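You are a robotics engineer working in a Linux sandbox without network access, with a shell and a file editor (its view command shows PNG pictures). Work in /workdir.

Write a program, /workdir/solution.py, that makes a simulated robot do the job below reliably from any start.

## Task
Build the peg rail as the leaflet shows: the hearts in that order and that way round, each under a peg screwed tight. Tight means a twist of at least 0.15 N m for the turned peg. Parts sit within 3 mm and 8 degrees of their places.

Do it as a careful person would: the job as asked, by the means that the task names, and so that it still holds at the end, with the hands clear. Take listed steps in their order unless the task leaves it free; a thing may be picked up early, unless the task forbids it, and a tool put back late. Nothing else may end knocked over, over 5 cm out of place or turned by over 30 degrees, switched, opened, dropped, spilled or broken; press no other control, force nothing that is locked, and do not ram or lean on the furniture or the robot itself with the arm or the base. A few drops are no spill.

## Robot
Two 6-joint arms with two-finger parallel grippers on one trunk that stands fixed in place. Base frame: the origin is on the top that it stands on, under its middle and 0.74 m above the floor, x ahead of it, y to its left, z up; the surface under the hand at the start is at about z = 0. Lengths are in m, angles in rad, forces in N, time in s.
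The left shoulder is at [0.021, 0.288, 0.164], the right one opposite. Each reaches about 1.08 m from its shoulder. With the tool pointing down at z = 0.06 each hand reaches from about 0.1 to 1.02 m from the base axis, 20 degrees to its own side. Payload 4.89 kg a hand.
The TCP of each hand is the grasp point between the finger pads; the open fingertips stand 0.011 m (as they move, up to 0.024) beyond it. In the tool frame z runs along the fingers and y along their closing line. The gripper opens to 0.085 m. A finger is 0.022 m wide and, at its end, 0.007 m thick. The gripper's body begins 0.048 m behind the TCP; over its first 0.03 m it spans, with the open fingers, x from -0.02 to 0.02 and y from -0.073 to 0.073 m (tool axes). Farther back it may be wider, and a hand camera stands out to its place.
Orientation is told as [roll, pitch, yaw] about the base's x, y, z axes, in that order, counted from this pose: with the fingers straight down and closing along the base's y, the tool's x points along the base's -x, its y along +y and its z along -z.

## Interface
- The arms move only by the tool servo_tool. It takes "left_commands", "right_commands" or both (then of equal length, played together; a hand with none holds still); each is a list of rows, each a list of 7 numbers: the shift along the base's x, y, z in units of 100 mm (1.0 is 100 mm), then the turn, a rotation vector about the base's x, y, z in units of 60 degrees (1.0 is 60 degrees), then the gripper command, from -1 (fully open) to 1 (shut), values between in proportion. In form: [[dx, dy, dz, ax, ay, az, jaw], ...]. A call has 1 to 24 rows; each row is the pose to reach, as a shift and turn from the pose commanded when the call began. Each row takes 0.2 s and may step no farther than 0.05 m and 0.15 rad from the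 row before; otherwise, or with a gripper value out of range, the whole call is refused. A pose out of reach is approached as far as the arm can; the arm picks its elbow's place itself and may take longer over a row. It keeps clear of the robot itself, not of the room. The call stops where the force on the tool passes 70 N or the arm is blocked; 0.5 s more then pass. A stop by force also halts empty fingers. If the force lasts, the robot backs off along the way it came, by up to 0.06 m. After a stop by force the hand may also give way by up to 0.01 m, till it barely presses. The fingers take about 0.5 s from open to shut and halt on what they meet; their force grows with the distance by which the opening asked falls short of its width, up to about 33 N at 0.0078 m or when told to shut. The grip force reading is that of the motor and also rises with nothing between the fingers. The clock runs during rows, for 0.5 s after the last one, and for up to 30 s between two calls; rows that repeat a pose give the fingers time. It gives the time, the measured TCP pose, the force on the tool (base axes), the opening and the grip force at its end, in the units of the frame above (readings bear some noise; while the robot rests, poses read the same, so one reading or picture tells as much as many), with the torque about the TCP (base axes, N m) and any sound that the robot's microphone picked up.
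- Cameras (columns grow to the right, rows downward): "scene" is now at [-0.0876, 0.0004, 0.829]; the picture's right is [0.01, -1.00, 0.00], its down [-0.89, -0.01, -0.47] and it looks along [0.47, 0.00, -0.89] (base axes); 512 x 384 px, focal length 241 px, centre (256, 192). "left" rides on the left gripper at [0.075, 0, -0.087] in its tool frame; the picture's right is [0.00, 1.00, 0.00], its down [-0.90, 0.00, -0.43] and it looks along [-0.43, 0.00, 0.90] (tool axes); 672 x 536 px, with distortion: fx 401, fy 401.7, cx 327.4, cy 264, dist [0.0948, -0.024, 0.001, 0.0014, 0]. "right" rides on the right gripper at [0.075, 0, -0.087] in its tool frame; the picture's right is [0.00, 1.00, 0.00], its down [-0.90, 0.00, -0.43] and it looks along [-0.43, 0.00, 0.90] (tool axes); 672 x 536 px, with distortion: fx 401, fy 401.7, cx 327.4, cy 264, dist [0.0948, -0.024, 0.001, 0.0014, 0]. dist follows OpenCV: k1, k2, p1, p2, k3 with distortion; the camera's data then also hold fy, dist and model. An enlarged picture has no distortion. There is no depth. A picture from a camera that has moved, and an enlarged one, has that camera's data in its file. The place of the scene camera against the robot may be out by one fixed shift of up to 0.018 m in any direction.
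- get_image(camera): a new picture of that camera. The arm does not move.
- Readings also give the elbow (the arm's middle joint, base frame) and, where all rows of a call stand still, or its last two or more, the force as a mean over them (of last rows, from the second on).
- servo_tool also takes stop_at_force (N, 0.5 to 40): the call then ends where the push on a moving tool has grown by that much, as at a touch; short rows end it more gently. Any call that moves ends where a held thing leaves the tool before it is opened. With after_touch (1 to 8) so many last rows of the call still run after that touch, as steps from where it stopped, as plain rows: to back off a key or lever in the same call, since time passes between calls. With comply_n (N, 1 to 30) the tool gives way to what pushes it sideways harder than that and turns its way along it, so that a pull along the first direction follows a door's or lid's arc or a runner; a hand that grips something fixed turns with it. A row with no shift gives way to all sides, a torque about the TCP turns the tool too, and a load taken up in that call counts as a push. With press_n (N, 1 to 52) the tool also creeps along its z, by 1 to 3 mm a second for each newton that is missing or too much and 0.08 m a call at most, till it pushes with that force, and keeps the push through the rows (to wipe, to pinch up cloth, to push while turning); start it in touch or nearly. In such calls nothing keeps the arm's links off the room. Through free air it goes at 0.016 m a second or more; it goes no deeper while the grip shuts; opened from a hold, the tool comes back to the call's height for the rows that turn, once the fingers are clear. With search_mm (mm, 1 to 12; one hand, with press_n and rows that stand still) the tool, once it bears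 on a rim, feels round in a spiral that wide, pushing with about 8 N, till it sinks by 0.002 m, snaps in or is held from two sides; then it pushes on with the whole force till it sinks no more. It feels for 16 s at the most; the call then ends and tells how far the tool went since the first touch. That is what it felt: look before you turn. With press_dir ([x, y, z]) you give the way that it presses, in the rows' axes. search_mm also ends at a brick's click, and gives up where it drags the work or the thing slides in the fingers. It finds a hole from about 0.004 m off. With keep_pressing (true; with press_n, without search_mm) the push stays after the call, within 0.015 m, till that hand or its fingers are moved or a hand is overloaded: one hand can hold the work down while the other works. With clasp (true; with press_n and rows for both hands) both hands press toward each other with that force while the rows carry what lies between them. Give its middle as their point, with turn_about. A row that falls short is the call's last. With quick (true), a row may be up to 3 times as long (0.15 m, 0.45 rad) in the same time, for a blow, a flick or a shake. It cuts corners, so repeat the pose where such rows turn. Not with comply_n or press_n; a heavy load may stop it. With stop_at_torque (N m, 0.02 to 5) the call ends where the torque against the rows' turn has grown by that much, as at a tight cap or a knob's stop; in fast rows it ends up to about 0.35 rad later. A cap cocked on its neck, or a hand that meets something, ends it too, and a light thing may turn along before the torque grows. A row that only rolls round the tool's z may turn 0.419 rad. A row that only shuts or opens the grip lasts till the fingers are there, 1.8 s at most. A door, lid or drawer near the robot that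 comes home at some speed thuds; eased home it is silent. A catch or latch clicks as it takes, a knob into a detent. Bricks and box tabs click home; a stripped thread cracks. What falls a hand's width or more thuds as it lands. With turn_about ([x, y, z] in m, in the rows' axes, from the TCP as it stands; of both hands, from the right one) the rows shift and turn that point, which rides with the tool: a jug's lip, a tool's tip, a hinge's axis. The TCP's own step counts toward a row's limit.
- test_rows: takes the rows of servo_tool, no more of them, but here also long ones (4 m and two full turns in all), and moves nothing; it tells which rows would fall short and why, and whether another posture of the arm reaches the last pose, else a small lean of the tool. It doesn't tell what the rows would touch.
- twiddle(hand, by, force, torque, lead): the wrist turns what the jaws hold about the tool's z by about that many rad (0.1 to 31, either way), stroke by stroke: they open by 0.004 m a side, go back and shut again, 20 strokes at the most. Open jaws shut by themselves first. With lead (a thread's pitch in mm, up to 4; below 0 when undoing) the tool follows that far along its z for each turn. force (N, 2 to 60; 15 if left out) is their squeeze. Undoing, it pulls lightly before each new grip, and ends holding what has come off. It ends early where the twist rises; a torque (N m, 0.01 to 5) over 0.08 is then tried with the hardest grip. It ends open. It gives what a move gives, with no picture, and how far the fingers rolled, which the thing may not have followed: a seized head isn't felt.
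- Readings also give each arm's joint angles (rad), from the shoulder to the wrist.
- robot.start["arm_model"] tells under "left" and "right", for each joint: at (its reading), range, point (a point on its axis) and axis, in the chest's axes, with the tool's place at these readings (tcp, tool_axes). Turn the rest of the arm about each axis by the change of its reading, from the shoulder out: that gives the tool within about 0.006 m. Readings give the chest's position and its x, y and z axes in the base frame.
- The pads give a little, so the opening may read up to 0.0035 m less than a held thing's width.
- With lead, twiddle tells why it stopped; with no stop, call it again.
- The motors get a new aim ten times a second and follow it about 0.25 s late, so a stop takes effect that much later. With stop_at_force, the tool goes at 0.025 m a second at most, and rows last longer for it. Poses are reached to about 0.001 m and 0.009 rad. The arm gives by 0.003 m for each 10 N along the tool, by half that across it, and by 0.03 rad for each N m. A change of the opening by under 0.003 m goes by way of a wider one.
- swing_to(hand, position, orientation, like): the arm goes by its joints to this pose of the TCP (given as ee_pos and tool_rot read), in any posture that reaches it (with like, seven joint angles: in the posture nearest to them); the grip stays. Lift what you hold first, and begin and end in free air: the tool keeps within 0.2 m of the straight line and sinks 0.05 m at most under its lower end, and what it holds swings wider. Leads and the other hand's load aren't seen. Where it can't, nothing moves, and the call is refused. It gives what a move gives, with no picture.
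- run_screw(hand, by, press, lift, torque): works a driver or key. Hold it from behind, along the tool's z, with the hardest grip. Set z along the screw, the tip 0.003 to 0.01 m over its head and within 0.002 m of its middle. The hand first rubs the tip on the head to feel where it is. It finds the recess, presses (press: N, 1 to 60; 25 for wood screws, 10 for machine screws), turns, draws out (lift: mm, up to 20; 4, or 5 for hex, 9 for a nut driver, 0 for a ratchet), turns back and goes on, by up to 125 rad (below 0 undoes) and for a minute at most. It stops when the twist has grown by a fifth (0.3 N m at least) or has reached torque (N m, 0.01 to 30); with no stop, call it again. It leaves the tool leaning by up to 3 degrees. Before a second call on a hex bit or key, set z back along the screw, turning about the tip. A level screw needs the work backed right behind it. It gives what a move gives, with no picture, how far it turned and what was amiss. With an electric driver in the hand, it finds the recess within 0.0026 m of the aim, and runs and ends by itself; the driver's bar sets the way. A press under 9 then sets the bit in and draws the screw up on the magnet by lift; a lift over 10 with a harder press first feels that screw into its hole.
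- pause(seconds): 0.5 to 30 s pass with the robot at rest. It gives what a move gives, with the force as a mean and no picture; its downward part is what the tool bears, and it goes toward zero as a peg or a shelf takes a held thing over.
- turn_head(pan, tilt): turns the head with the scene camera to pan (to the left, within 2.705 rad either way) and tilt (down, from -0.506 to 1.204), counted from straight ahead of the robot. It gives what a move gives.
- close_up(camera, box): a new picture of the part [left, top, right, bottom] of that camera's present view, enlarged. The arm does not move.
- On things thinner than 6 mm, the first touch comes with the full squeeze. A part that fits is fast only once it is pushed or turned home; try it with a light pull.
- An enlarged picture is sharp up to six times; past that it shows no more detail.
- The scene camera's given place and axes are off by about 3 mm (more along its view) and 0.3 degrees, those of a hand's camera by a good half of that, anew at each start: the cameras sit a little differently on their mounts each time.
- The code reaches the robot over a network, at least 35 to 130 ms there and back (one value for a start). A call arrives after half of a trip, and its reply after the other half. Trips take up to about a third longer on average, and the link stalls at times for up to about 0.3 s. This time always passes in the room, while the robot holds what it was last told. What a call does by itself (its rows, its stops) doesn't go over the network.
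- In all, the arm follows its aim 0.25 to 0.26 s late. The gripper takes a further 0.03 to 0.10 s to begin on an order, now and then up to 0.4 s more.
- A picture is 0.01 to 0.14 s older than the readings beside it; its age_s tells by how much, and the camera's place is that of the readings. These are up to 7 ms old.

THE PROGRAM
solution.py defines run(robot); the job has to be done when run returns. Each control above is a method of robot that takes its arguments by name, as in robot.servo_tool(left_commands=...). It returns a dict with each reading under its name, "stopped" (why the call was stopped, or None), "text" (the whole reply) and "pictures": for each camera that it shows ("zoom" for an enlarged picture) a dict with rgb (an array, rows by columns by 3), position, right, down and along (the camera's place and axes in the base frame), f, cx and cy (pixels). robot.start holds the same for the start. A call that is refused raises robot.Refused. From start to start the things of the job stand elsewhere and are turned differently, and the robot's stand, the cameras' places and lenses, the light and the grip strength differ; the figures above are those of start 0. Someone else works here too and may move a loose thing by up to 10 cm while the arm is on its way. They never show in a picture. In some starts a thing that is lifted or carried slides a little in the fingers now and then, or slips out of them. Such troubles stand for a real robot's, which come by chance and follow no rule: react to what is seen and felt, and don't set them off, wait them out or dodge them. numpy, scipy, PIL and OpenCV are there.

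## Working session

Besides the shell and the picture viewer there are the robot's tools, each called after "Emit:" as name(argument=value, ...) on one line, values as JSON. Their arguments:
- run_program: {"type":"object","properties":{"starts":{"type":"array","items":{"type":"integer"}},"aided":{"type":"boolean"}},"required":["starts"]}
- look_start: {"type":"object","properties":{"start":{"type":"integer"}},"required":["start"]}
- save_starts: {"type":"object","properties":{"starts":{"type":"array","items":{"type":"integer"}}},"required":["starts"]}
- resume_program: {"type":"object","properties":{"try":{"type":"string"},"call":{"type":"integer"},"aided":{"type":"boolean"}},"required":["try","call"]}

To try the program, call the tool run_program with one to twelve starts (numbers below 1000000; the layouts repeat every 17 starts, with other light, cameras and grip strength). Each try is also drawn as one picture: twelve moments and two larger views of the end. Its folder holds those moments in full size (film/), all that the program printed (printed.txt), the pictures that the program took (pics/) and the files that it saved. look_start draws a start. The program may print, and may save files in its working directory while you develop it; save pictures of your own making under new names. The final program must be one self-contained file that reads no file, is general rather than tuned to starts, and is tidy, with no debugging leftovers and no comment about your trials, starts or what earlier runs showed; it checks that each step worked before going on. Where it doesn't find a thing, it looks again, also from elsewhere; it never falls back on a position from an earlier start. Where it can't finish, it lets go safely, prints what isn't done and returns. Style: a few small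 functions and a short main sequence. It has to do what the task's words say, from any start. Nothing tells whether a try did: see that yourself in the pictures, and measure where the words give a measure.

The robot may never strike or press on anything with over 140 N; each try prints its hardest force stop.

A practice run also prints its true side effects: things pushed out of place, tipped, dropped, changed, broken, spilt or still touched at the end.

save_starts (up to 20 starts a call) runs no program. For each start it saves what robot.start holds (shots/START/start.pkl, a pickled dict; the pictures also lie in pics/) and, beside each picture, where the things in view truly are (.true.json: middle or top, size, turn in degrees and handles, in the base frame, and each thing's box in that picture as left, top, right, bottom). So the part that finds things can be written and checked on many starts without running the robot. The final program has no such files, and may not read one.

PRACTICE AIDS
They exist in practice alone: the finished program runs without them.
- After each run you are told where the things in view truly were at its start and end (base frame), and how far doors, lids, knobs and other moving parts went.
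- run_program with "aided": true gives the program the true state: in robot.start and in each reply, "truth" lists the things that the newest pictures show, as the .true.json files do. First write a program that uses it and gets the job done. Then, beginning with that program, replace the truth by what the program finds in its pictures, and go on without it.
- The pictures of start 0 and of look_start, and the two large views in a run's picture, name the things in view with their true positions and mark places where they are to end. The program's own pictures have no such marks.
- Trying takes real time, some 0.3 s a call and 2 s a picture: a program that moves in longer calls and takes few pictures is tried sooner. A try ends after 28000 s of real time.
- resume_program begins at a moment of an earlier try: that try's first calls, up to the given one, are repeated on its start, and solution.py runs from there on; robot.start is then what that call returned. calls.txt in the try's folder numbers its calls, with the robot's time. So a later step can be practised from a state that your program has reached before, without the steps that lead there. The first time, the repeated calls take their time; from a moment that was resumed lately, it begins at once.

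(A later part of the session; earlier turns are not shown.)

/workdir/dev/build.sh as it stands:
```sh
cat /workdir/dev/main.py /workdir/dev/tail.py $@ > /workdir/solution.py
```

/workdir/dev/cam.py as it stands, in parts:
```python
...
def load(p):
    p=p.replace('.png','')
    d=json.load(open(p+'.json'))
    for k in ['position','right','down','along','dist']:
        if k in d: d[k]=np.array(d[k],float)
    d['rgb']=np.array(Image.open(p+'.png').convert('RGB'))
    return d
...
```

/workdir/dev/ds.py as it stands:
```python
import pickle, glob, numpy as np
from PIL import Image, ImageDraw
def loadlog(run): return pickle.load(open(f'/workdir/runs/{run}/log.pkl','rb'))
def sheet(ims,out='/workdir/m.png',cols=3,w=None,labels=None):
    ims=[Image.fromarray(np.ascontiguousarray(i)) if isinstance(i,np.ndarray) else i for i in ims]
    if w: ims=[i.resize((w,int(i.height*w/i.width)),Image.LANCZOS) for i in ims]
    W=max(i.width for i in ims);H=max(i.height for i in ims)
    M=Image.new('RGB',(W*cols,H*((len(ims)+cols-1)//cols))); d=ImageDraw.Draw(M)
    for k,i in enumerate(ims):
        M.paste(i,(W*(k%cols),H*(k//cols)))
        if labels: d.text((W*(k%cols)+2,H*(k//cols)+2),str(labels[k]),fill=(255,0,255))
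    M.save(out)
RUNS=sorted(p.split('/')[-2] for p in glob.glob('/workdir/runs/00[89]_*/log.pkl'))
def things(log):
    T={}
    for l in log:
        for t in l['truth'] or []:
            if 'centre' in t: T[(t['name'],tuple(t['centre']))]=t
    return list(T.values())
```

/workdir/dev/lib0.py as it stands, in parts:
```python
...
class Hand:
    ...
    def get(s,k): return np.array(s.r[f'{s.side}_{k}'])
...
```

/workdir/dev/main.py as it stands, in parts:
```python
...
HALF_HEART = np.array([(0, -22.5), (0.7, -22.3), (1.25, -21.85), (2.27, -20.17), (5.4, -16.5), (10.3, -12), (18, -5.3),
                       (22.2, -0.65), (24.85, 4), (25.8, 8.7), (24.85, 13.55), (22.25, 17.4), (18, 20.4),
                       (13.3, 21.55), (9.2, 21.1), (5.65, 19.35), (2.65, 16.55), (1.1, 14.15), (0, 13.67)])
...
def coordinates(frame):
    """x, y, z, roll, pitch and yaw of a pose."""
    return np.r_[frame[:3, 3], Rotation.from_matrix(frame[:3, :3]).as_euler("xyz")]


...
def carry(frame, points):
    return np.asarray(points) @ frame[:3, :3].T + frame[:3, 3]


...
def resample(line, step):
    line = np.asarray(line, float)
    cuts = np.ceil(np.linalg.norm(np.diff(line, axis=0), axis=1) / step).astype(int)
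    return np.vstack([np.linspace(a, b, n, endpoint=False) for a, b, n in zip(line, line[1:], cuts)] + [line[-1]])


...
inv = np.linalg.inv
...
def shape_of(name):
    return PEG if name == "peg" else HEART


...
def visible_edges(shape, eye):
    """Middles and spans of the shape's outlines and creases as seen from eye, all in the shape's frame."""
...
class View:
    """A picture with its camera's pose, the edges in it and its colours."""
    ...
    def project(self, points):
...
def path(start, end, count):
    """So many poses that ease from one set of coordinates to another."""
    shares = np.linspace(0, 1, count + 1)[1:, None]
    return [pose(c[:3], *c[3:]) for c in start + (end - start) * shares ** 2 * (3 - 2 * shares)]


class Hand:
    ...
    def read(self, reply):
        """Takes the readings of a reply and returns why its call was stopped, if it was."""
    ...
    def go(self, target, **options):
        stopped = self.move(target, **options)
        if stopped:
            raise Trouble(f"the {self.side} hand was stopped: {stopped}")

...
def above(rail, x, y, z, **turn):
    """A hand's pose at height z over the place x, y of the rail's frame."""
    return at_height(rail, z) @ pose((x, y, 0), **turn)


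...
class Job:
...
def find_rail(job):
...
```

```bash
cd /workdir/dev; sh build.sh
```

```text
(no output)
```

Emit:
run_program(starts=[0])

```text
start 0: the program ran to its end; ended at 294 s after 155 calls; force stops 0; side effects: pr red is still touched; picture: runs/011_start0/film.png
truly, at the start (base frame, m): red rail heart middle [0.398, -0.016, 0.026], turned 5.0 degrees; teal rail heart middle [0.445, 0.105, 0.026], turned -42.0 degrees; yellow rail heart middle [0.222, -0.077, 0.026], turned -110.0 degrees; purple rail heart middle [0.231, 0.159, 0.026], turned 118.0 degrees; turned peg middle [0.343, 0.199, 0.048], turned 159.0 degrees; turned peg middle [0.426, -0.081, 0.048], turned 132.0 degrees; turned peg middle [0.457, -0.165, 0.048], turned -139.0 degrees; turned peg middle [0.338, -0.332, 0.048], turned 175.0 degrees; peg rail leaflet middle [0.597, -0.065, 0.133], turned -90.0 degrees; art brush middle [0.643, 0.477, 0.125], turned -155.0 degrees; art brush middle [0.632, 0.484, 0.126], turned -152.0 degrees; rail jig board middle [0.35, -0.065, 0.016], turned -90.0 degrees; white rail middle [0.31, -0.065, 0.038], turned -90.0 degrees; art brush middle [0.632, 0.502, 0.126], turned 159.0 degrees; thread spool middle [0.66, -0.615, 0.022], turned 90.0 degrees; blue sock middle [0.349, 0.395, 0.004], its own corners (two of the hem, then the upper outer ends) [[0.208, 0.433, 0.005], [0.341, 0.33, 0.005], [0.501, 0.402, 0.006], [0.474, 0.452, 0.007]], the middle of its top edge [0.321, 0.4, 0.001], 100% lying open
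truly, at the end (base frame, m): red rail heart middle [0.303, 0.05, 0.111], turned 91.0 degrees; teal rail heart middle [0.445, 0.105, 0.026], turned -42.0 degrees; yellow rail heart middle [0.222, -0.077, 0.026], turned -110.0 degrees; purple rail heart middle [0.231, 0.159, 0.026], turned 118.0 degrees; turned peg middle [0.343, 0.199, 0.048], turned 159.0 degrees; turned peg middle [0.426, -0.081, 0.048], turned 132.0 degrees; turned peg middle [0.457, -0.165, 0.048], turned -139.0 degrees; turned peg middle [0.338, -0.332, 0.048], turned 175.0 degrees; white rail middle [0.31, -0.065, 0.038], turned -90.0 degrees; rail jig board middle [0.35, -0.065, 0.016], turned -90.0 degrees; peg rail leaflet middle [0.597, -0.065, 0.133], turned -90.0 degrees; blue sock middle [0.349, 0.395, 0.004], its own corners (two of the hem, then the upper outer ends) [[0.208, 0.433, 0.005], [0.341, 0.33, 0.005], [0.501, 0.402, 0.006], [0.474, 0.452, 0.007]], the middle of its top edge [0.321, 0.4, 0.001], 100% lying open; art brush middle [0.632, 0.484, 0.126], turned -152.0 degrees; art brush middle [0.643, 0.477, 0.125], turned -155.0 degrees; art brush middle [0.632, 0.502, 0.126], turned 159.0 degrees
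the right hand was stopped: stopped in row 4 (right hand): the force on the tool changed by as much as was asked; the commanded pose now lies on the row's line, as far along as the tool got
the right hand was stopped: stopped in row 4 (right hand): the force on the tool changed by as much as was asked; the commanded pose now lies on the row's line, as far along as the tool got
the right hand was stopped: stopped in row 5 (right hand): the held thing left the tool; the commanded pose is now the measured one
the red heart did not go down on its stud
the red part does not show between the fingers
Not finished: the red part does not show between the fingers
t 293.2 pictures 32 tests 16 cpu 16
```

```bash
ls /workdir/runs | tail -2
```

```text
010_start10
011_start0
```

```bash
cd /workdir/runs/011_start0; ls . pics | head -30; cut -c1-230 log.txt | sed -n 1,400p | grep -v "turned\|^      " | awk 'NR>28' | head -130
```

```text
.:
calls.txt
film
film.png
log.txt
pics
printed.txt
rec.pkl
solution.py

pics:
000_left.json
000_left.png
000_right.json
000_right.png
000_scene.json
000_scene.png
003_scene.json
003_scene.png
008_left.json
008_left.png
012_left.json
012_left.png
016_left.json
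016_left.png
020_left.json
020_left.png
026_right.json
026_right.png
031_right.json
[  51.9] #27 picture {'camera': 'right'}
[  56.7] #28 servo_tool right 20  [312.1 -64.5 149.9] [-0.23  0.   97.  ] F [0.0, -1.0, -0.3] T [0.01, -0.01, -0.02] w 0.0854  
[  57.5] #29 servo_tool right 1  [312.1 -64.5 149.9] [-0.23  0.   97.  ] F [-0.6, 0.3, 0.1] T [0.01, -0.04, -0.02] w 0.0854  
[  57.5] #30 picture {'camera': 'right'}
[  59.2] #31 servo_tool right 4  [311.8 -64.6 200. ] [-0.23  0.   97.  ] F [0.2, -0.3, -0.1] T [0.0, 0.01, 0.0] w 0.0854  
[  63.8] #32 servo_tool right 20  [ 510.6 -444.2  480.4] [-0.06  0.    0.52] F [0.1, 0.0, 0.8] T [0.0, -0.01, 0.03] w 0.0854  
[  64.6] #33 servo_tool right 1  [ 510.6 -444.3  480.6] [-0.06 -0.11  0.52] F [0.3, 0.6, 0.5] T [0.01, 0.0, 0.04] w 0.0854  
[  69.0] #34 servo_tool left 19  [ 390.7 -115.1  280. ] [  0.4  -25.61   0.11] F [-0.2, 0.2, -0.4] T [0.02, 0.02, 0.01] w 0.0854  
[  69.0] #35 picture {'camera': 'left'}
[  69.0] #36 picture {'camera': 'left', 'box': [76, 100, 346, 316]}
[  73.9] #37 servo_tool left 19  [509.8 315.9 479.3] [-0.11  0.23 -0.29] F [-1.8, 0.0, -0.4] T [-0.02, -0.03, -0.01] w 0.0854  
[  73.9] == read_leaflet [('red', -89), ('teal', -89), ('yellow', -89), ('purple', -89)] [ 0.59 -1.44 -1.73 -0.07  0.04  0.05] [-0.33 -0.3   1.77  0.29 -0.05 -0.02] [310.27 -64.86  37.     0.     0.     0.03] (0.3s)
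[  73.9] >> set_heart
[  77.2] #39 servo_tool left 13  [324.8 114.5 350.2] [-0.29 -0.29  0.29] F [-0.3, 0.0, 0.3] T [0.0, -0.01, -0.03] w 0.0854  
[  77.2] #40 picture {'camera': 'left'}
[  80.5] #41 servo_tool left 13  [510.1 316.2 479.8] [ 0.11 -0.23  0.34] F [0.3, 0.2, -0.6] T [0.0, -0.01, 0.01] w 0.0854  
[  84.9] #43 servo_tool right 13  [ 325.4 -244.7  349.7] [ 0.29  0.   -0.4 ] F [0.9, -0.9, 0.4] T [-0.03, 0.03, -0.03] w 0.0854  
[  84.9] #44 picture {'camera': 'right'}
[  88.2] #45 servo_tool right 13  [ 510.4 -444.7  479.2] [0.   0.   0.17] F [0.6, 0.3, -0.2] T [0.0, -0.01, -0.01] w 0.0854  
[  88.2] == survey 
[  88.2] == choose_grasp right red 0.044 at [396.93 -15.63  44.7    0.     0.   142.8 ] held [  -0.99    0.05  -23.7     0.      0.   -138.  ] tests 3 (0.1s)
[  88.2] >> pick_up
[  90.8] #47 servo_tool right 1  [ 510.4 -444.6  479.2] [0.   0.   0.17] F [0.0, 0.2, 0.2] T [-0.02, 0.01, -0.02] w 0.0552  
[  95.4] #48 servo_tool right 20  [ 419.  -100.6  269. ] [  0.     0.4  114.88] F [0.5, -0.2, 0.3] T [0.0, -0.02, -0.04] w 0.0552  
[  97.8] #49 servo_tool right 9  [396.8 -15.8 215.1] [ -0.11  -0.17 142.61] F [0.0, -0.2, 0.1] T [0.02, 0.0, 0.01] w 0.0552  
[  99.6] #50 servo_tool right 6  [397.1 -15.7 114.7] [ -0.17   0.17 142.9 ] F [-0.8, 0.3, 0.7] T [0.02, 0.0, -0.01] w 0.0552  
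[  99.6] #51 picture {'camera': 'right'}
[  99.6] == seen red [398.68 -16.36  21.     0.     0.     4.43] change [ 0.03 -0.1   0.  ] agree 0.76
[ 101.0] #52 servo_tool right 3  [398.  -16.2 100. ] [  0.11  -0.11 142.61] F [0.2, 0.2, -0.1] T [0.0, -0.05, 0.0] w 0.0552  
[ 104.0] #53 servo_tool right 4 {'stop_at_force': 5} [397.6 -16.2  50.4] [  0.    -0.11 142.61] F [-1.0, 0.9, 0.4] T [-0.02, -0.04, 0.02] w 0.0552 stopped in row 4 (right hand): the force on the tool changed by as much as was aske
[ 104.0] !! pick_up the right hand was stopped: stopped in row 4 (right hand): the force on the tool changed by as much as was asked; the commanded pose now lies on the row's line, as far along as the tool got
[ 104.0] !! set_heart the right hand was stopped: stopped in row 4 (right hand): the force on the tool changed by as much as was asked; the commanded pose now lies on the row's line, as far along as the tool got
[ 106.0] #54 servo_tool right 7  [396.8 -15.7 200.3] [  0.11  -0.11 142.61] F [0.6, 0.4, 0.3] T [0.01, -0.02, 0.0] w 0.0552  
[ 110.6] #55 servo_tool right 20  [ 488.6 -359.5  424.1] [-0.23 -0.23 28.3 ] F [-0.3, 0.9, 0.1] T [0.01, -0.02, 0.02] w 0.0552  
[ 113.0] #56 servo_tool right 9  [ 511.3 -444.7  479.7] [-0.11  0.11 -0.17] F [0.4, -0.3, 0.4] T [0.01, 0.0, -0.02] w 0.0552  
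[ 113.0] >> set_heart
[ 116.3] #58 servo_tool left 13  [325.1 114.8 349.9] [ 0.    0.4  -0.46] F [-0.8, -0.3, 0.0] T [0.04, 0.03, -0.01] w 0.0854  
[ 116.3] #59 picture {'camera': 'left'}
[ 119.7] #60 servo_tool left 13  [510.8 316.  480. ] [ 0.11 -0.11 -0.11] F [0.4, -0.1, -0.3] T [-0.01, 0.01, 0.02] w 0.0854  
[ 124.1] #62 servo_tool right 13  [ 325.8 -245.1  350. ] [0.06 0.11 0.29] F [0.0, -0.7, 0.0] T [-0.01, -0.02, -0.02] w 0.0552  
[ 124.1] #63 picture {'camera': 'right'}
[ 127.5] #64 servo_tool right 13  [ 510.7 -444.5  480. ] [-0.11 -0.4  -0.11] F [-0.7, 0.5, 0.1] T [-0.01, -0.02, -0.01] w 0.0552  
[ 127.5] == survey 
[ 127.5] == choose_grasp right red 0.044 at [397.22 -15.6   44.7    0.     0.   142.48] held [  -0.99    0.05  -23.7     0.      0.   -138.  ] tests 6 (0.1s)
[ 127.5] >> pick_up
[ 129.7] #66 servo_tool right 1  [ 510.7 -444.6  479.9] [-0.11 -0.4  -0.11] F [-0.1, -0.3, -0.4] T [0.03, -0.02, -0.02] w 0.0552  
[ 134.3] #67 servo_tool right 20  [ 418.3 -100.5  267.3] [  0.     0.4  114.42] F [-0.3, 0.2, 0.1] T [-0.01, 0.04, 0.0] w 0.0552  
[ 136.7] #68 servo_tool right 9  [396.9 -15.8 215.1] [  0.11   0.   142.61] F [0.8, 0.4, 0.0] T [0.02, -0.01, -0.01] w 0.0552  
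[ 138.5] #69 servo_tool right 6  [396.9 -15.4 113.8] [  0.11   0.   142.61] F [-0.2, 0.2, -0.4] T [0.01, 0.01, 0.02] w 0.0552  
[ 138.5] #70 picture {'camera': 'right'}
[ 138.5] == seen red [398.43 -16.47  21.     0.     0.     4.26] change [ 0.46 -0.23  0.  ] agree 0.76
[ 139.9] #71 servo_tool right 3  [397.6 -16.6 100.4] [  0.     0.06 142.09] F [0.2, 0.1, 0.7] T [0.03, 0.0, -0.01] w 0.0552  
[ 142.9] #72 servo_tool right 4 {'stop_at_force': 5} [397.7 -15.7  49.3] [  0.     0.06 142.09] F [-0.3, -0.2, 0.3] T [-0.02, -0.06, 0.01] w 0.0552 stopped in row 4 (right hand): the force on the tool changed by as much as was ask
[ 142.9] !! pick_up the right hand was stopped: stopped in row 4 (right hand): the force on the tool changed by as much as was asked; the commanded pose now lies on the row's line, as far along as the tool got
[ 142.9] !! set_heart the right hand was stopped: stopped in row 4 (right hand): the force on the tool changed by as much as was asked; the commanded pose now lies on the row's line, as far along as the tool got
[ 145.1] #73 servo_tool right 8  [398.3 -16.1 201.1] [  0.     0.06 142.09] F [0.0, -0.5, -0.2] T [-0.02, -0.01, 0.02] w 0.0552  
[ 149.7] #74 servo_tool right 20  [ 487.9 -359.5  424.6] [ 0.11 -0.17 28.19] F [-0.5, 0.0, -0.2] T [0.05, 0.01, 0.04] w 0.0552  
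[ 152.1] #75 servo_tool right 9  [ 510.1 -444.8  479.4] [0.29 0.11 0.  ] F [-0.4, -0.2, 0.1] T [0.0, 0.0, 0.02] w 0.0552  
[ 152.1] >> set_heart
[ 155.4] #77 servo_tool left 13  [325.  115.1 350.1] [ 0.23 -0.11 -0.11] F [-0.8, 0.4, 1.4] T [0.02, 0.02, 0.0] w 0.0854  
[ 155.4] #78 picture {'camera': 'left'}
[ 158.8] #79 servo_tool left 13  [510.4 315.2 479.5] [-0.17 -0.11  0.4 ] F [-0.4, 1.7, -0.3] T [0.01, 0.04, -0.01] w 0.0854  
[ 163.1] #81 servo_tool right 13  [ 325.6 -244.6  351.3] [-0.29  0.11 -0.06] F [-0.6, 0.6, 0.2] T [0.01, 0.0, 0.03] w 0.0552  
[ 163.1] #82 picture {'camera': 'right'}
[ 166.4] #83 servo_tool right 13  [ 510.3 -444.9  479.3] [ 0.   -0.4  -0.11] F [0.2, 0.7, 0.3] T [0.01, -0.01, 0.01] w 0.0552  
[ 166.4] == survey 
[ 166.4] == choose_grasp right red 0.044 at [396.38 -16.09  44.7    0.     0.   141.9 ] held [  -0.99    0.05  -23.7     0.      0.   -138.  ] tests 9 (0.1s)
[ 166.4] >> pick_up
[ 168.7] #85 servo_tool right 1  [ 510.2 -444.7  479.3] [ 0.   -0.4  -0.11] F [-0.9, -0.7, 0.2] T [0.0, 0.01, 0.04] w 0.0552  
[ 173.3] #86 servo_tool right 20  [418.7 -99.6 267.6] [ -0.17   0.17 114.42] F [0.5, 0.1, -0.4] T [0.03, -0.01, 0.0] w 0.0552  
[ 175.7] #87 servo_tool right 9  [396.5 -15.4 214.3] [  0.17   0.11 142.44] F [0.3, -0.5, 0.0] T [0.03, -0.01, -0.03] w 0.0552  
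[ 177.5] #88 servo_tool right 6  [396.1 -16.3 115. ] [ -0.29   0.11 141.81] F [-0.6, -0.3, 0.7] T [-0.01, 0.01, 0.0] w 0.0552  
[ 177.5] #89 picture {'camera': 'right'}
[ 177.5] == seen red [398.08 -16.67  21.     0.     0.     3.96] change [-0.01  0.07  0.  ] agree 0.76
[ 178.9] #90 servo_tool right 3  [397.5 -16.3  99.4] [  0.11  -0.29 141.81] F [-0.1, -0.2, -0.1] T [0.01, 0.03, -0.02] w 0.0552  
[ 181.9] #91 servo_tool right 4 {'stop_at_force': 5} [397.6 -15.9  45.1] [ -0.17   0.11 141.81] F [-0.1, 0.7, 0.3] T [0.0, 0.0, 0.02] w 0.0552  
[ 183.4] #92 servo_tool right 1  [397.7 -16.1  45.1] [  0.11   0.4  141.81] F [-0.2, 0.0, 0.0] T [0.0, -0.01, -0.01] w 0.0454  
[ 185.0] #93 servo_tool right 5  [397.2 -16.  129.9] [  0.17   0.4  141.81] F [-0.3, 0.7, 0.0] T [0.0, -0.01, -0.02] w 0.0454  
[ 189.6] #94 servo_tool right 20  [310.9  48.  129.5] [-0.23  0.23 47.9 ] F [1.1, -0.5, -0.3] T [-0.02, -0.01, -0.01] w 0.0443  
[ 189.6] #95 picture {'camera': 'right'}
[ 189.6] == held [  -0.12    5.47  -25.78    9.11    9.21 -137.15] change [ 0.36  5.31 -1.67] [ -0.39 -12.52   0.02] agree 0.47
[ 191.9] #96 servo_tool right 5  [318.6  48.8  86.3] [ 0.63 12.66 47.9 ] F [0.1, 0.4, -0.4] T [0.04, 0.02, 0.0] w 0.0 stopped in row 5 (right hand): the held thing left the tool; the commanded pose is now the measured one 
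[ 191.9] !! lower_onto_stud the right hand was stopped: stopped in row 5 (right hand): the held thing left the tool; the commanded pose is now the measured one
[ 191.9] !! set_heart the right hand was stopped: stopped in row 5 (right hand): the held thing left the tool; the commanded pose is now the measured one
[ 193.1] #97 servo_tool right 1  [318.6  48.8  86.3] [ 0.63 12.55 47.9 ] F [-0.1, 0.7, 0.3] T [-0.01, 0.04, 0.0] w 0.0656  
[ 194.9] #98 servo_tool right 6  [318.   49.3 200.5] [ 0.63 12.55 47.9 ] F [0.7, 0.1, 0.4] T [0.01, -0.01, 0.01] w 0.0656  
[ 199.5] #99 servo_tool right 20  [ 509.3 -442.2  477.4] [0.11 0.29 0.29] F [-0.5, 0.2, 0.2] T [0.02, 0.04, -0.02] w 0.0656  
[ 200.5] #100 servo_tool right 2  [ 511.1 -444.9  479.3] [0.11 0.17 0.29] F [0.1, -0.2, -0.7] T [-0.01, 0.03, 0.0] w 0.0656  
[ 200.5] >> set_heart
[ 203.8] #102 servo_tool left 13  [325.7 115.5 350.7] [ 0.17 -0.29 -0.11] F [0.7, 0.2, -0.5] T [0.03, 0.01, 0.03] w 0.0854  
[ 203.8] #103 picture {'camera': 'left'}
[ 207.2] #104 servo_tool left 13  [509.9 315.2 479. ] [-0.11  0.17 -0.11] F [-0.6, -0.2, 0.1] T [0.01, 0.04, 0.03] w 0.0854  
[ 211.6] #106 servo_tool right 13  [ 325.1 -245.3  350.2] [ 0.    0.29 -0.23] F [-1.0, 0.3, 0.5] T [0.0, -0.02, -0.01] w 0.0656  
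[ 211.6] #107 picture {'camera': 'right'}
[ 214.9] #108 servo_tool right 13  [ 510.3 -445.   480.5] [ 0.   -0.23 -0.17] F [0.3, -1.0, 0.6] T [0.02, 0.05, 0.01] w 0.0656  
[ 214.9] == survey 
[ 214.9] == choose_grasp left red 0.044 at [241.17  17.46  44.7    0.     0.    -6.51] held [  -0.99    0.05  -23.7     0.      0.   -138.  ] tests 12 (0.1s)
[ 214.9] >> pick_up
[ 217.4] #110 servo_tool left 1  [510.  315.  479.7] [ 0.    0.17 -0.11] F [0.4, 0.4, -0.5] T [-0.01, -0.01, -0.01] w 0.0551  
[ 221.8] #111 servo_tool left 19  [240.1  17.3 215. ] [-0.11  0.06 -6.13] F [0.0, -0.2, 0.4] T [-0.03, -0.03, 0.01] w 0.0551  
[ 223.6] #112 servo_tool left 6  [241.5  17.7 113.8] [-0.11  0.06 -6.59] F [-0.1, 0.4, 0.1] T [0.01, -0.02, 0.0] w 0.0551  
[ 223.6] #113 picture {'camera': 'left'}
[ 223.6] == seen red [ 243.2    18.45   25.62   13.52   13.04 -141.8 ] change [ 2.02 -0.15  4.62] agree 0.87
[ 225.6] #114 servo_tool left 6  [219.7  22.2 100.6] [ -0.97 -18.68  -5.21] F [-0.2, 0.6, 0.5] T [0.01, 0.0, 0.0] w 0.0551  
[ 228.6] #115 servo_tool left 4 {'stop_at_force': 5} [236.2  19.2  48.1] [ -0.97 -18.68  -5.21] F [-0.1, -0.2, 0.4] T [-0.03, -0.03, 0.0] w 0.0551  
[ 230.1] #116 servo_tool left 1  [236.2  19.2  48.2] [ -0.97 -18.68  -5.21] F [-0.7, 0.3, -0.5] T [-0.05, 0.01, 0.02] w 0.0452  
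[ 231.7] #117 servo_tool left 5  [236.3  20.1 129.7] [ -1.2  -18.79  -5.21] F [-0.1, -0.2, -0.2] T [0.04, 0.01, 0.02] w 0.0452  
[ 235.5] #118 servo_tool left 16  [310.9  46.8 130.4] [ 0.06  0.11 48.01] F [1.1, -0.1, -0.9] T [0.01, 0.0, 0.01] w 0.0452  
[ 235.5] #119 picture {'camera': 'left'}
[ 235.5] == held [  -1.      6.19  -23.48   -2.86    0.18 -138.81] change [-0.44  5.9   0.16] [ 2.37  1.78 -0.82] agree 0.7
[ 237.1] #120 servo_tool left 4  [313.3  44.7  84.8] [-2.23 -1.78 48.99] F [-0.7, 0.0, 0.5] T [-0.01, 0.02, 0.04] w 0.0452  
[ 237.1] #121 picture {'camera': 'left'}
[ 237.1] == held [  -1.87    6.81  -22.97   -5.34    0.49 -137.22] change [-0.86  0.62  0.51] [2.07 1.39 1.63] agree 0.76
[ 238.5] #122 servo_tool left 3  [314.1  44.   84. ] [-4.3  -3.09 47.33] F [-1.0, -0.1, -0.2] T [0.0, -0.04, 0.01] w 0.0452  
[ 239.7] #123 servo_tool left 3  [313.2  43.8  84. ] [-4.01 -3.5  47.33] F [-0.3, -1.0, -0.8] T [0.02, 0.0, -0.01] w 0.0452  
[ 240.9] #124 servo_tool left 3  [313.1  44.   84. ] [-4.3  -3.09 47.27] F [0.0, 1.0, 0.1] T [-0.02, -0.03, 0.0] w 0.0452  
[ 242.1] #125 servo_tool left 3  [313.   43.9  84.6] [-4.3  -3.09 47.27] F [-0.1, -0.4, 0.4] T [-0.01, 0.06, -0.03] w 0.0452  
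[ 244.9] #126 servo_tool left 16 {'stop_at_force': 5} [314.3  43.9  66.5] [-4.3  -3.21 47.33] F [1.0, 1.4, 1.0] T [0.05, -0.03, -0.01] w 0.0452 stopped in row 11 (left hand): the force on the tool changed by as much as was asked; 
[ 244.9] == lower_onto_stud 6.01 rail [309.47 -65.37  37.     0.     0.     0.08] (0.2s)
[ 244.9] !! set_heart the red heart did not go down on its stud
[ 244.9] >> set_down
[ 246.5] #127 servo_tool left 5  [312.9  44.4 129.5] [-4.41 -3.32 47.61] F [-0.6, -0.3, 0.4] T [-0.01, 0.01, 0.05] w 0.0452  
[ 246.5] #128 picture {'camera': 'left'}
[ 246.5] == held [  -1.73    6.78  -22.93   -5.75    1.05 -136.93] change [ 0.13 -0.03  0.05] [ 0.68 -0.13  0.3 ] agree 0.77
[ 248.8] #130 servo_tool left 7  [433.4  -8.2 130.4] [-5.1  -3.32 44.98] F [-0.7, -0.5, -0.6] T [0.0, 0.0, -0.01] w 0.0452  
[ 250.4] #131 servo_tool left 5  [432.9  -8.4  55.5] [-4.87 -3.21 44.98] F [-0.9, -0.3, 0.2] T [0.01, 0.02, -0.02] w 0.0452  
[ 252.5] #132 servo_tool left 13 {'stop_at_force': 5} [433.8  -8.6  45.8] [-4.81 -3.21 44.98] F [-0.3, 0.5, 1.8] T [0.02, 0.02, -0.02] w 0.0452 stopped in row 8 (left hand): the force on the tool changed by as much as was asked; t
[ 253.5] #133 servo_tool left 1  [433.7  -8.6  45.7] [-4.81 -3.21 44.98] F [0.2, -0.6, 0.1] T [-0.01, 0.02, -0.01] w 0.0557  
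[ 255.7] #134 servo_tool left 8  [415.2  -4.2 213.3] [-4.81 -2.86 44.98] F [0.8, -0.6, -0.3] T [0.0, 0.03, -0.03] w 0.0557  
[ 259.7] #135 servo_tool left 17  [509.6 314.8 480.3] [0.11 0.   0.29] F [0.3, 0.2, -0.4] T [0.0, 0.0, 0.01] w 0.0557  
```

```bash
cd /workdir/runs/011_start0; cut -c1-200 log.txt | grep -v "^      " | tail -22; cd /workdir/dev; cat > dbg.py <<'E'
import json, pickle, glob, sys
from PIL import Image
from ds import sheet
from main import *
np.set_printoptions(precision=2,suppress=True,linewidth=200)
def pic(run,n):
    p=glob.glob(f'/workdir/runs/{run}*/pics/{n:03d}_*.png')[0]
    d=json.load(open(p[:-4]+'.json')); d['rgb']=np.array(Image.open(p).convert('RGB')); return d
def rec(run): return pickle.load(open(glob.glob(f'/workdir/runs/{run}*/rec.pkl')[0],'rb'))
def draw(view,shape,frame,img,s=1,o=(0,0),col=(255,0,255)):
    P,T=visible_edges(shape,carry(np.linalg.inv(frame),view.frame[:3,3]))
    a=(view.project(carry(frame,P-T/2))+.5-o)*s-.5; b=(view.project(carry(frame,P+T/2))+.5-o)*s-.5
    for p,q in zip(a,b): cv2.line(img,tuple((p*16).astype(int).tolist()),tuple((q*16).astype(int).tolist()),col,1,cv2.LINE_AA,4)
def C(f): c=coordinates(f); return np.r_[c[:3]*1e3,np.degrees(c[3:])]
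def heldview(run,r):
    v=View(pic(run,r['pic']+1),r['mount'],r['white']); v.frame=inv(r['hand'])@v.frame; return v
def crop(v,shapes=(),box=(187,170,467,450),s=2):
    im=cv2.resize(v.rgb[box[1]:box[3],box[0]:box[2]],None,fx=s,fy=s,interpolation=cv2.INTER_CUBIC)
    im=np.clip(im*(240/np.percentile(im,99)),0,255).astype(np.uint8)
    for sh,fr in shapes: draw(v,sh,fr,im,s,box[:2],(0,255,0))
    return im
if __name__=='__main__':
    ims=[];lab=[]
    for r in rec(sys.argv[1])[int(sys.argv[2]):int(sys.argv[3])]:
        v=heldview(sys.argv[1],r); ims.append(crop(v,[(shape_of(r['name']),r.get('after',r['before']))])); lab.append(r['pic'])
    sheet(ims,cols=3,labels=lab)
E
ls ../runs/011_start0/pics | grep png | tr '\n' ' '; head -8 ../runs/011_start0/calls.txt | cut -c1-200; head -8 ../runs/011_start0/log.txt | cut -c1-100
```

```text
[ 270.9] #141 servo_tool right 13  [ 324.  -245.1  349.8] [ 0.   -0.23 -0.17] F [-0.8, 0.3, -0.3] T [0.01, 0.01, 0.0] w 0.0656  
[ 270.9] #142 picture {'camera': 'right'}
[ 274.2] #143 servo_tool right 13  [ 510.  -445.3  480.4] [0.11 0.11 0.23] F [-0.3, 0.7, 0.8] T [0.01, 0.05, 0.0] w 0.0656  
[ 274.2] == survey 
[ 274.2] == choose_grasp right red 0.044 at [430.8   -5.2   44.7    0.     0.    45.49] held [  -0.99    0.05  -23.7     0.      0.   -138.  ] tests 16 (0.1s)
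[ 274.2] >> pick_up
[ 276.9] #145 servo_tool right 1  [ 509.9 -445.2  480.4] [0.11 0.11 0.23] F [-0.2, -0.8, -0.5] T [0.02, -0.01, 0.0] w 0.0555  
[ 281.5] #146 servo_tool right 20  [431.3  -5.2 213.8] [-0.29  0.23 45.38] F [-0.3, 0.5, -0.6] T [-0.05, 0.0, -0.04] w 0.0555  
[ 283.3] #147 servo_tool right 6  [430.4  -4.6 115.1] [ 0.11  0.   45.38] F [-1.0, 0.7, 0.7] T [-0.02, 0.01, -0.01] w 0.0555  
[ 283.3] #148 picture {'camera': 'right'}
[ 283.3] == seen red [430.48  -5.92  21.     0.     0.   -92.02] change [ 0.4  -0.05  0.  ] agree 0.84
[ 284.7] #149 servo_tool right 3  [431.3  -5.5 100. ] [ 0.17  0.11 46.41] F [0.9, 0.8, 0.3] T [0.0, -0.01, -0.01] w 0.0555  
[ 287.7] #150 servo_tool right 4 {'stop_at_force': 5} [431.7  -5.6  44.5] [-0.11 -0.11 46.01] F [0.2, 0.5, -0.4] T [-0.01, -0.02, -0.02] w 0.0555  
[ 289.6] #151 servo_tool right 1  [431.2  -5.4  44.7] [ 0.   -0.11 46.07] F [0.5, 0.2, -0.2] T [0.03, -0.02, 0.0] w 0.0445  
[ 291.2] #152 servo_tool right 5  [432.   -6.2 129.8] [ 0.   -0.11 46.07] F [-0.3, 0.3, -0.2] T [0.01, 0.0, -0.01] w 0.0445  
[ 293.2] #153 servo_tool right 7  [309.   47.1 129.8] [ 0.11 -0.17 48.01] F [0.3, -0.3, -0.1] T [-0.02, -0.01, -0.01] w 0.0445  
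[ 293.2] #154 picture {'camera': 'right'}
[ 293.2] !! lower_onto_stud the red part does not show between the fingers
[ 293.2] !! set_heart the red part does not show between the fingers
[ 293.2] >> set_down
[ 293.2] #155 picture {'camera': 'right'}
[ 293.2] !! set_down the red part does not show between the fingers
000_left.png 000_right.png 000_scene.png 003_scene.png 008_left.png 012_left.png 016_left.png 020_left.png 026_right.png 031_right.png 035_right.png 039_right.png 046_left.png 047_zoom.png 052_left.png 057_right.png 066_right.png 076_left.png 081_right.png 090_right.png 100_left.png 105_right.png 113_right.png 120_right.png 130_left.png 134_right.png 141_left.png 148_left.png 150_left.png 158_left.png 169_left.png 174_right.png 180_right.png 187_right.png 188_right.png 1 2.2 s servo_tool
2 4.0 s servo_tool
3 4.1 s get_image
4 6.5 s servo_tool
5 8.6 s servo_tool
6 12.8 s servo_tool
7 12.8 s get_image
8 17.6 s servo_tool
[   2.2] #1 servo_tool left 8  [543.3 136.5 450.2] [0.   0.   0.11] F [-0.6, -0.3, 0.7] T [0.01, -0.
[   4.0] #2 servo_tool right 6  [ 590.6 -344.9  450.2] [0. 0. 0.] F [0.1, -0.6, -0.6] T [0.0, -0.02,
[   4.0] #3 picture {'camera': 'scene'}
[   6.5] #4 servo_tool left 9  [510.4 311.  479.2] [-0.11  0.    0.11] F [0.8, -0.4, 0.6] T [0.01, -
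[   8.6] #5 servo_tool right 7  [ 509.5 -448.8  480.4] [0. 0. 0.] F [0.4, 0.6, 0.2] T [0.01, 0.0, 0.
[   8.6] >> calibrate
[  12.8] #6 servo_tool left 18  [311.1 -69.1 320. ] [0.   0.   0.11] F [0.7, -0.7, -0.4] T [-0.01, 0
[  12.8] #7 picture {'camera': 'left'}
```

```bash
cd /workdir/dev; python3 - <<'E'
s=open('dbg.py').read()
s=s.replace('''    p=glob.glob(f'/workdir/runs/{run}*/pics/{n:03d}_*.png')[0]
''','''    d=glob.glob(f'/workdir/runs/{run}*')[0]
    ns=[int(l.split('#')[1].split()[0]) for l in open(d+'/log.txt') if ' picture {' in l]
    p=[p for p in sorted(glob.glob(d+'/pics/*.png'),key=lambda p:int(p.split('/')[-1].split('_')[0])) if '/000_' not in p][ns.index(n)]
''').replace("r['pic']+1","r['pic']")
open('dbg.py','w').write(s)
E
python3 dbg.py 011 0 6
python3 - <<'E'
import sys; sys.path.insert(0,'/workdir/dev')
from main import *
L=resample(np.vstack([HALF_HEART, HALF_HEART[-2::-1] * (-1, 1)]), .2)
for a in range(30,62,2):
    n=np.array([np.cos(np.radians(a)),np.sin(np.radians(a))]); t=np.array([-n[1],n[0]])
    d=L@n; hi=L[d.argmax()]; 
    out=[]
    for c in (-3,0,3):
        m=abs(L@t-c)<11; out.append((round(d[m].max()-d[m].min(),1),round((d[m].max()+d[m].min())/2,1), round(float((L@t)[m][d[m].argmin()]),1)))
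    print(a,'lobe t',(hi@t).round(1),[tuple(map(float,o)) for o in out])
E
```

```text
30 lobe t -0.7 [(47.3, 4.7, 7.9), (47.8, 4.4, 10.5), (47.8, 4.4, 10.5)]
32 lobe t -1.7 [(46.8, 4.8, 7.9), (47.4, 4.6, 10.8), (47.4, 4.5, 11.2)]
34 lobe t -2.7 [(46.4, 5.0, 8.0), (46.8, 4.8, 10.9), (46.9, 4.7, 11.9)]
36 lobe t 1.0 [(46.1, 5.2, 7.9), (46.4, 5.0, 11.0), (46.6, 4.9, 12.5)]
38 lobe t 0.0 [(45.8, 5.4, 7.9), (46.0, 5.3, 10.8), (46.1, 5.2, 13.2)]
40 lobe t -1.0 [(45.4, 5.5, 7.9), (45.5, 5.5, 10.8), (45.7, 5.4, 13.8)]
42 lobe t -2.0 [(45.1, 5.6, 7.9), (45.1, 5.6, 10.8), (45.1, 5.6, 14.0)]
44 lobe t -2.9 [(44.7, 5.8, 7.9), (44.7, 5.7, 8.7), (44.7, 5.7, 8.7)]
46 lobe t -3.9 [(44.5, 5.7, -13.9), (44.3, 5.8, 9.3), (44.3, 5.8, 9.3)]
48 lobe t -4.9 [(44.9, 5.4, -13.7), (44.2, 5.7, -10.9), (43.8, 5.9, -8.0)]
50 lobe t -5.9 [(45.2, 5.0, -13.1), (44.5, 5.4, -10.8), (44.0, 5.6, -8.0)]
52 lobe t -6.8 [(45.4, 4.7, -13.2), (44.8, 5.0, -11.0), (44.2, 5.3, -8.0)]
54 lobe t -7.8 [(45.6, 4.4, -12.5), (45.2, 4.6, -10.9), (44.3, 5.0, -8.0)]
56 lobe t -3.5 [(45.9, 4.0, -11.9), (45.6, 4.2, -10.8), (44.6, 4.7, -7.9)]
58 lobe t -4.5 [(46.1, 3.8, -11.2), (46.1, 3.8, -10.9), (44.9, 4.4, -7.8)]
60 lobe t -5.4 [(46.3, 3.5, -10.5), (46.3, 3.5, -10.5), (45.2, 4.1, -7.9)]
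```

View /workdir/m.png

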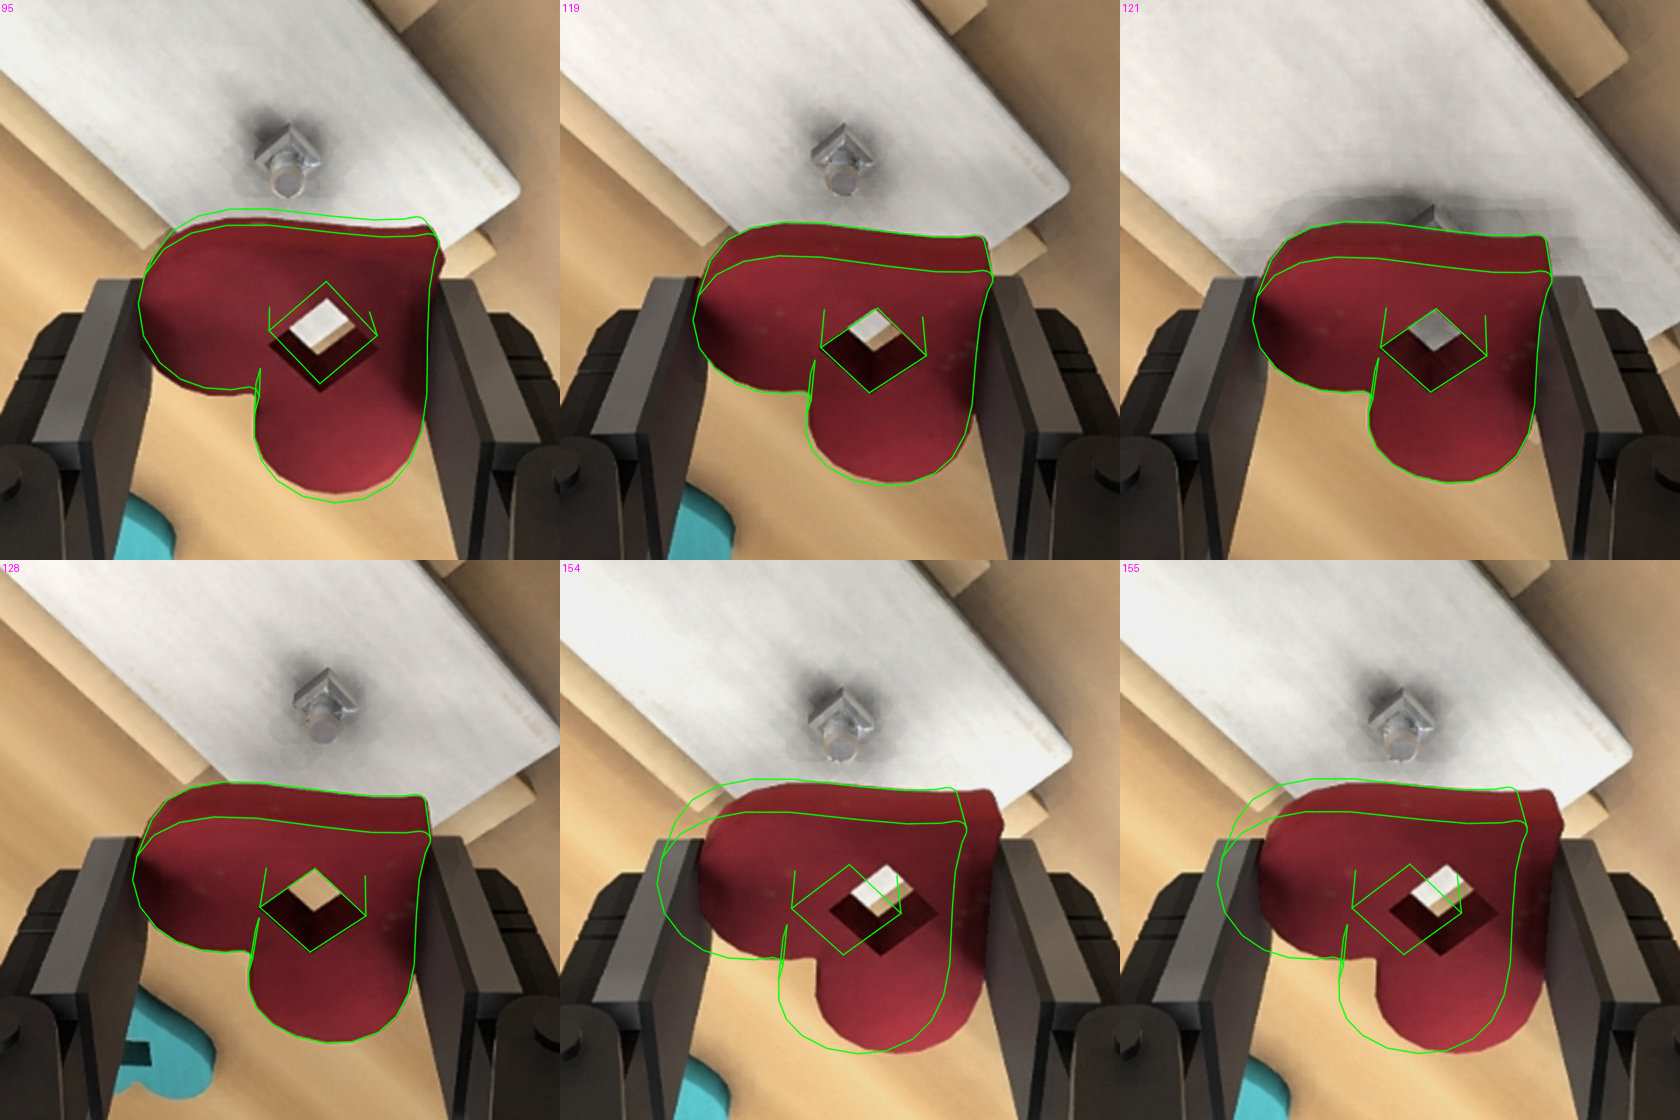

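```bash
cd /workdir/dev; cat > exp1.py <<'E'

def run(robot):
    job = Job(robot); find_rail(job); h = job.hands[0]
    h.go(above(job.rail, 0, 0.04, 0.2, yaw=0.8))
    C = np.zeros(3); M0 = None
    def mv(d, n=2, hold=1, **k):
        nonlocal C, M0
        rows = [[*(np.array(d) * min(1, (i + 1) / n) / 100), 0, 0, 0, -1] for i in range(n + hold)]
        r = robot.servo_tool(left_commands=[[float(x) for x in row] for row in rows], **k)
        C = C + d; m = np.array(r["left_ee_pos"]) * 1e3
        if M0 is None: M0 = m - C
        print(np.array(d), k or "", "err", m - M0 - C, np.degrees(r["left_tool_rot"]))
    mv([0, 0, 0]); mv([0, 0, 0])
    for _ in range(6): mv([0.3, 0, 0])
    for _ in range(6): mv([-0.3, 0, 0])
    for _ in range(4): mv([0, 0.4, 0])
    for _ in range(4): mv([0, -0.4, 0])
    for _ in range(6): mv([0, 0, -2])
    for _ in range(3):
        mv([0, 0, 20], 4); mv([0, 0, -10], 4); mv([0, 0, -5], 4, stop_at_force=5); mv([0, 0, -5], 4, stop_at_force=5)
    mv([0,0,0],hold=10)
E
sh build.sh exp1.py
```

```text
(no output)
```

Emit:
run_program(starts=[0])

```text
start 0: the program ran to its end; ended at 69 s after 47 calls; force stops 0; side effects: none; picture: runs/012_start0/film.png
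truly, at the start (base frame, m): red rail heart middle [0.398, -0.016, 0.026], turned 5.0 degrees; teal rail heart middle [0.445, 0.105, 0.026], turned -42.0 degrees; yellow rail heart middle [0.222, -0.077, 0.026], turned -110.0 degrees; purple rail heart middle [0.231, 0.159, 0.026], turned 118.0 degrees; turned peg middle [0.343, 0.199, 0.048], turned 159.0 degrees; turned peg middle [0.426, -0.081, 0.048], turned 132.0 degrees; turned peg middle [0.457, -0.165, 0.048], turned -139.0 degrees; turned peg middle [0.338, -0.332, 0.048], turned 175.0 degrees; peg rail leaflet middle [0.597, -0.065, 0.133], turned -90.0 degrees; art brush middle [0.643, 0.477, 0.125], turned -155.0 degrees; art brush middle [0.632, 0.484, 0.126], turned -152.0 degrees; rail jig board middle [0.35, -0.065, 0.016], turned -90.0 degrees; white rail middle [0.31, -0.065, 0.038], turned -90.0 degrees; art brush middle [0.632, 0.502, 0.126], turned 159.0 degrees; thread spool middle [0.66, -0.615, 0.022], turned 90.0 degrees; blue sock middle [0.349, 0.395, 0.004], its own corners (two of the hem, then the upper outer ends) [[0.208, 0.433, 0.005], [0.341, 0.33, 0.005], [0.501, 0.402, 0.006], [0.474, 0.452, 0.007]], the middle of its top edge [0.321, 0.4, 0.001], 100% lying open
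truly, at the end (base frame, m): red rail heart middle [0.398, -0.016, 0.026], turned 5.0 degrees; teal rail heart middle [0.445, 0.105, 0.026], turned -42.0 degrees; yellow rail heart middle [0.222, -0.077, 0.026], turned -110.0 degrees; purple rail heart middle [0.231, 0.159, 0.026], turned 118.0 degrees; turned peg middle [0.343, 0.199, 0.048], turned 159.0 degrees; turned peg middle [0.426, -0.081, 0.048], turned 132.0 degrees; turned peg middle [0.457, -0.165, 0.048], turned -139.0 degrees; turned peg middle [0.338, -0.332, 0.048], turned 175.0 degrees; white rail middle [0.31, -0.065, 0.038], turned -90.0 degrees; rail jig board middle [0.35, -0.065, 0.016], turned -90.0 degrees; peg rail leaflet middle [0.597, -0.065, 0.133], turned -90.0 degrees
[0 0 0]  err [0. 0. 0.] [ 0.23  0.   45.61]
[0 0 0]  err [0. 0. 0.] [ 0.23  0.   45.61]
[0.3 0.  0. ]  err [-0.3  0.   0. ] [ 0.23  0.   45.61]
[0.3 0.  0. ]  err [-0.6  0.   0. ] [ 0.23  0.   45.61]
[0.3 0.  0. ]  err [-0.9  0.   0. ] [ 0.23  0.   45.61]
[0.3 0.  0. ]  err [-0.5  0.2 -0.2] [ 0.23  0.   45.61]
[0.3 0.  0. ]  err [-0.8  0.2 -0.2] [ 0.23  0.   45.61]
[0.3 0.  0. ]  err [-1.1  0.2 -0.2] [ 0.23  0.   45.61]
[-0.3  0.   0. ]  err [-0.8  0.2 -0.2] [ 0.23  0.   45.61]
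[-0.3  0.   0. ]  err [-0.5  0.2 -0.2] [ 0.23  0.   45.61]
[-0.3  0.   0. ]  err [-1.   0.1 -0.1] [ 0.23 -0.11 45.61]
[-0.3  0.   0. ]  err [-0.7  0.1 -0.1] [ 0.23  0.   45.61]
[-0.3  0.   0. ]  err [-0.4  0.1 -0.1] [ 0.23  0.   45.61]
[-0.3  0.   0. ]  err [-0.1  0.1 -0.1] [ 0.23  0.   45.61]
[0.  0.4 0. ]  err [-0.1 -0.3 -0.1] [ 0.23  0.   45.61]
[0.  0.4 0. ]  err [-0.2 -0.2 -0.1] [ 0.23  0.   45.61]
[0.  0.4 0. ]  err [-0.2 -0.6 -0.1] [ 0.23  0.   45.61]
[0.  0.4 0. ]  err [-0.2  0.2 -0.4] [ 0.23  0.   45.61]
[ 0.  -0.4  0. ]  err [-0.3 -0.4 -0.5] [ 0.23 -0.11 45.61]
[ 0.  -0.4  0. ]  err [-0.2  0.  -0.5] [ 0.23  0.   45.61]
[ 0.  -0.4  0. ]  err [-0.2  0.4 -0.5] [ 0.23  0.   45.61]
[ 0.  -0.4  0. ]  err [-0.2 -0.3 -0.3] [ 0.23  0.   45.61]
[ 0  0 -2]  err [-0.2 -0.4 -0.1] [ 0.23  0.   45.61]
[ 0  0 -2]  err [-0.3 -0.2  0.4] [ 0.23 -0.11 45.61]
[ 0  0 -2]  err [-0.3 -0.3  0.2] [ 0.23  0.   45.61]
[ 0  0 -2]  err [-0.3 -0.4  0.3] [ 0.23  0.   45.61]
[ 0  0 -2]  err [-0.2 -0.3  0.1] [ 0.23  0.   45.61]
[ 0  0 -2]  err [-0.2 -0.3 -0.1] [ 0.23  0.   45.61]
[ 0  0 20]  err [-0.6 -0.3 -0.2] [ 0.23  0.   45.61]
[  0   0 -10]  err [-0.4 -0.5 -0.4] [ 0.23  0.   45.61]
[ 0  0 -5] {'stop_at_force': 5} err [-0.2 -0.5  0.4] [ 0.23  0.   45.61]
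[ 0  0 -5] {'stop_at_force': 5} err [-0.2 -0.8  0.2] [ 0.23  0.   45.61]
[ 0  0 20]  err [-0.4 -0.6 -0.3] [ 0.23  0.   45.61]
[  0   0 -10]  err [-0.3 -0.   0.2] [ 0.23  0.   45.61]
[ 0  0 -5] {'stop_at_force': 5} err [-0.4 -0.3  0.1] [ 0.23  0.   45.61]
[ 0  0 -5] {'stop_at_force': 5} err [-0.2 -0.2 -0.1] [ 0.23  0.   45.61]
[ 0  0 20]  err [-0.6 -0.1  0.2] [ 0.23  0.   45.61]
[  0   0 -10]  err [-0.4 -0.2  0.2] [ 0.23  0.   45.61]
[ 0  0 -5] {'stop_at_force': 5} err [-0.5 -0.5  0.5] [ 0.23  0.   45.61]
[ 0  0 -5] {'stop_at_force': 5} err [-0.4 -0.4  0.4] [ 0.23  0.   45.61]
[0 0 0]  err [-0.4 -0.4  0.4] [ 0.23  0.   45.61]
```

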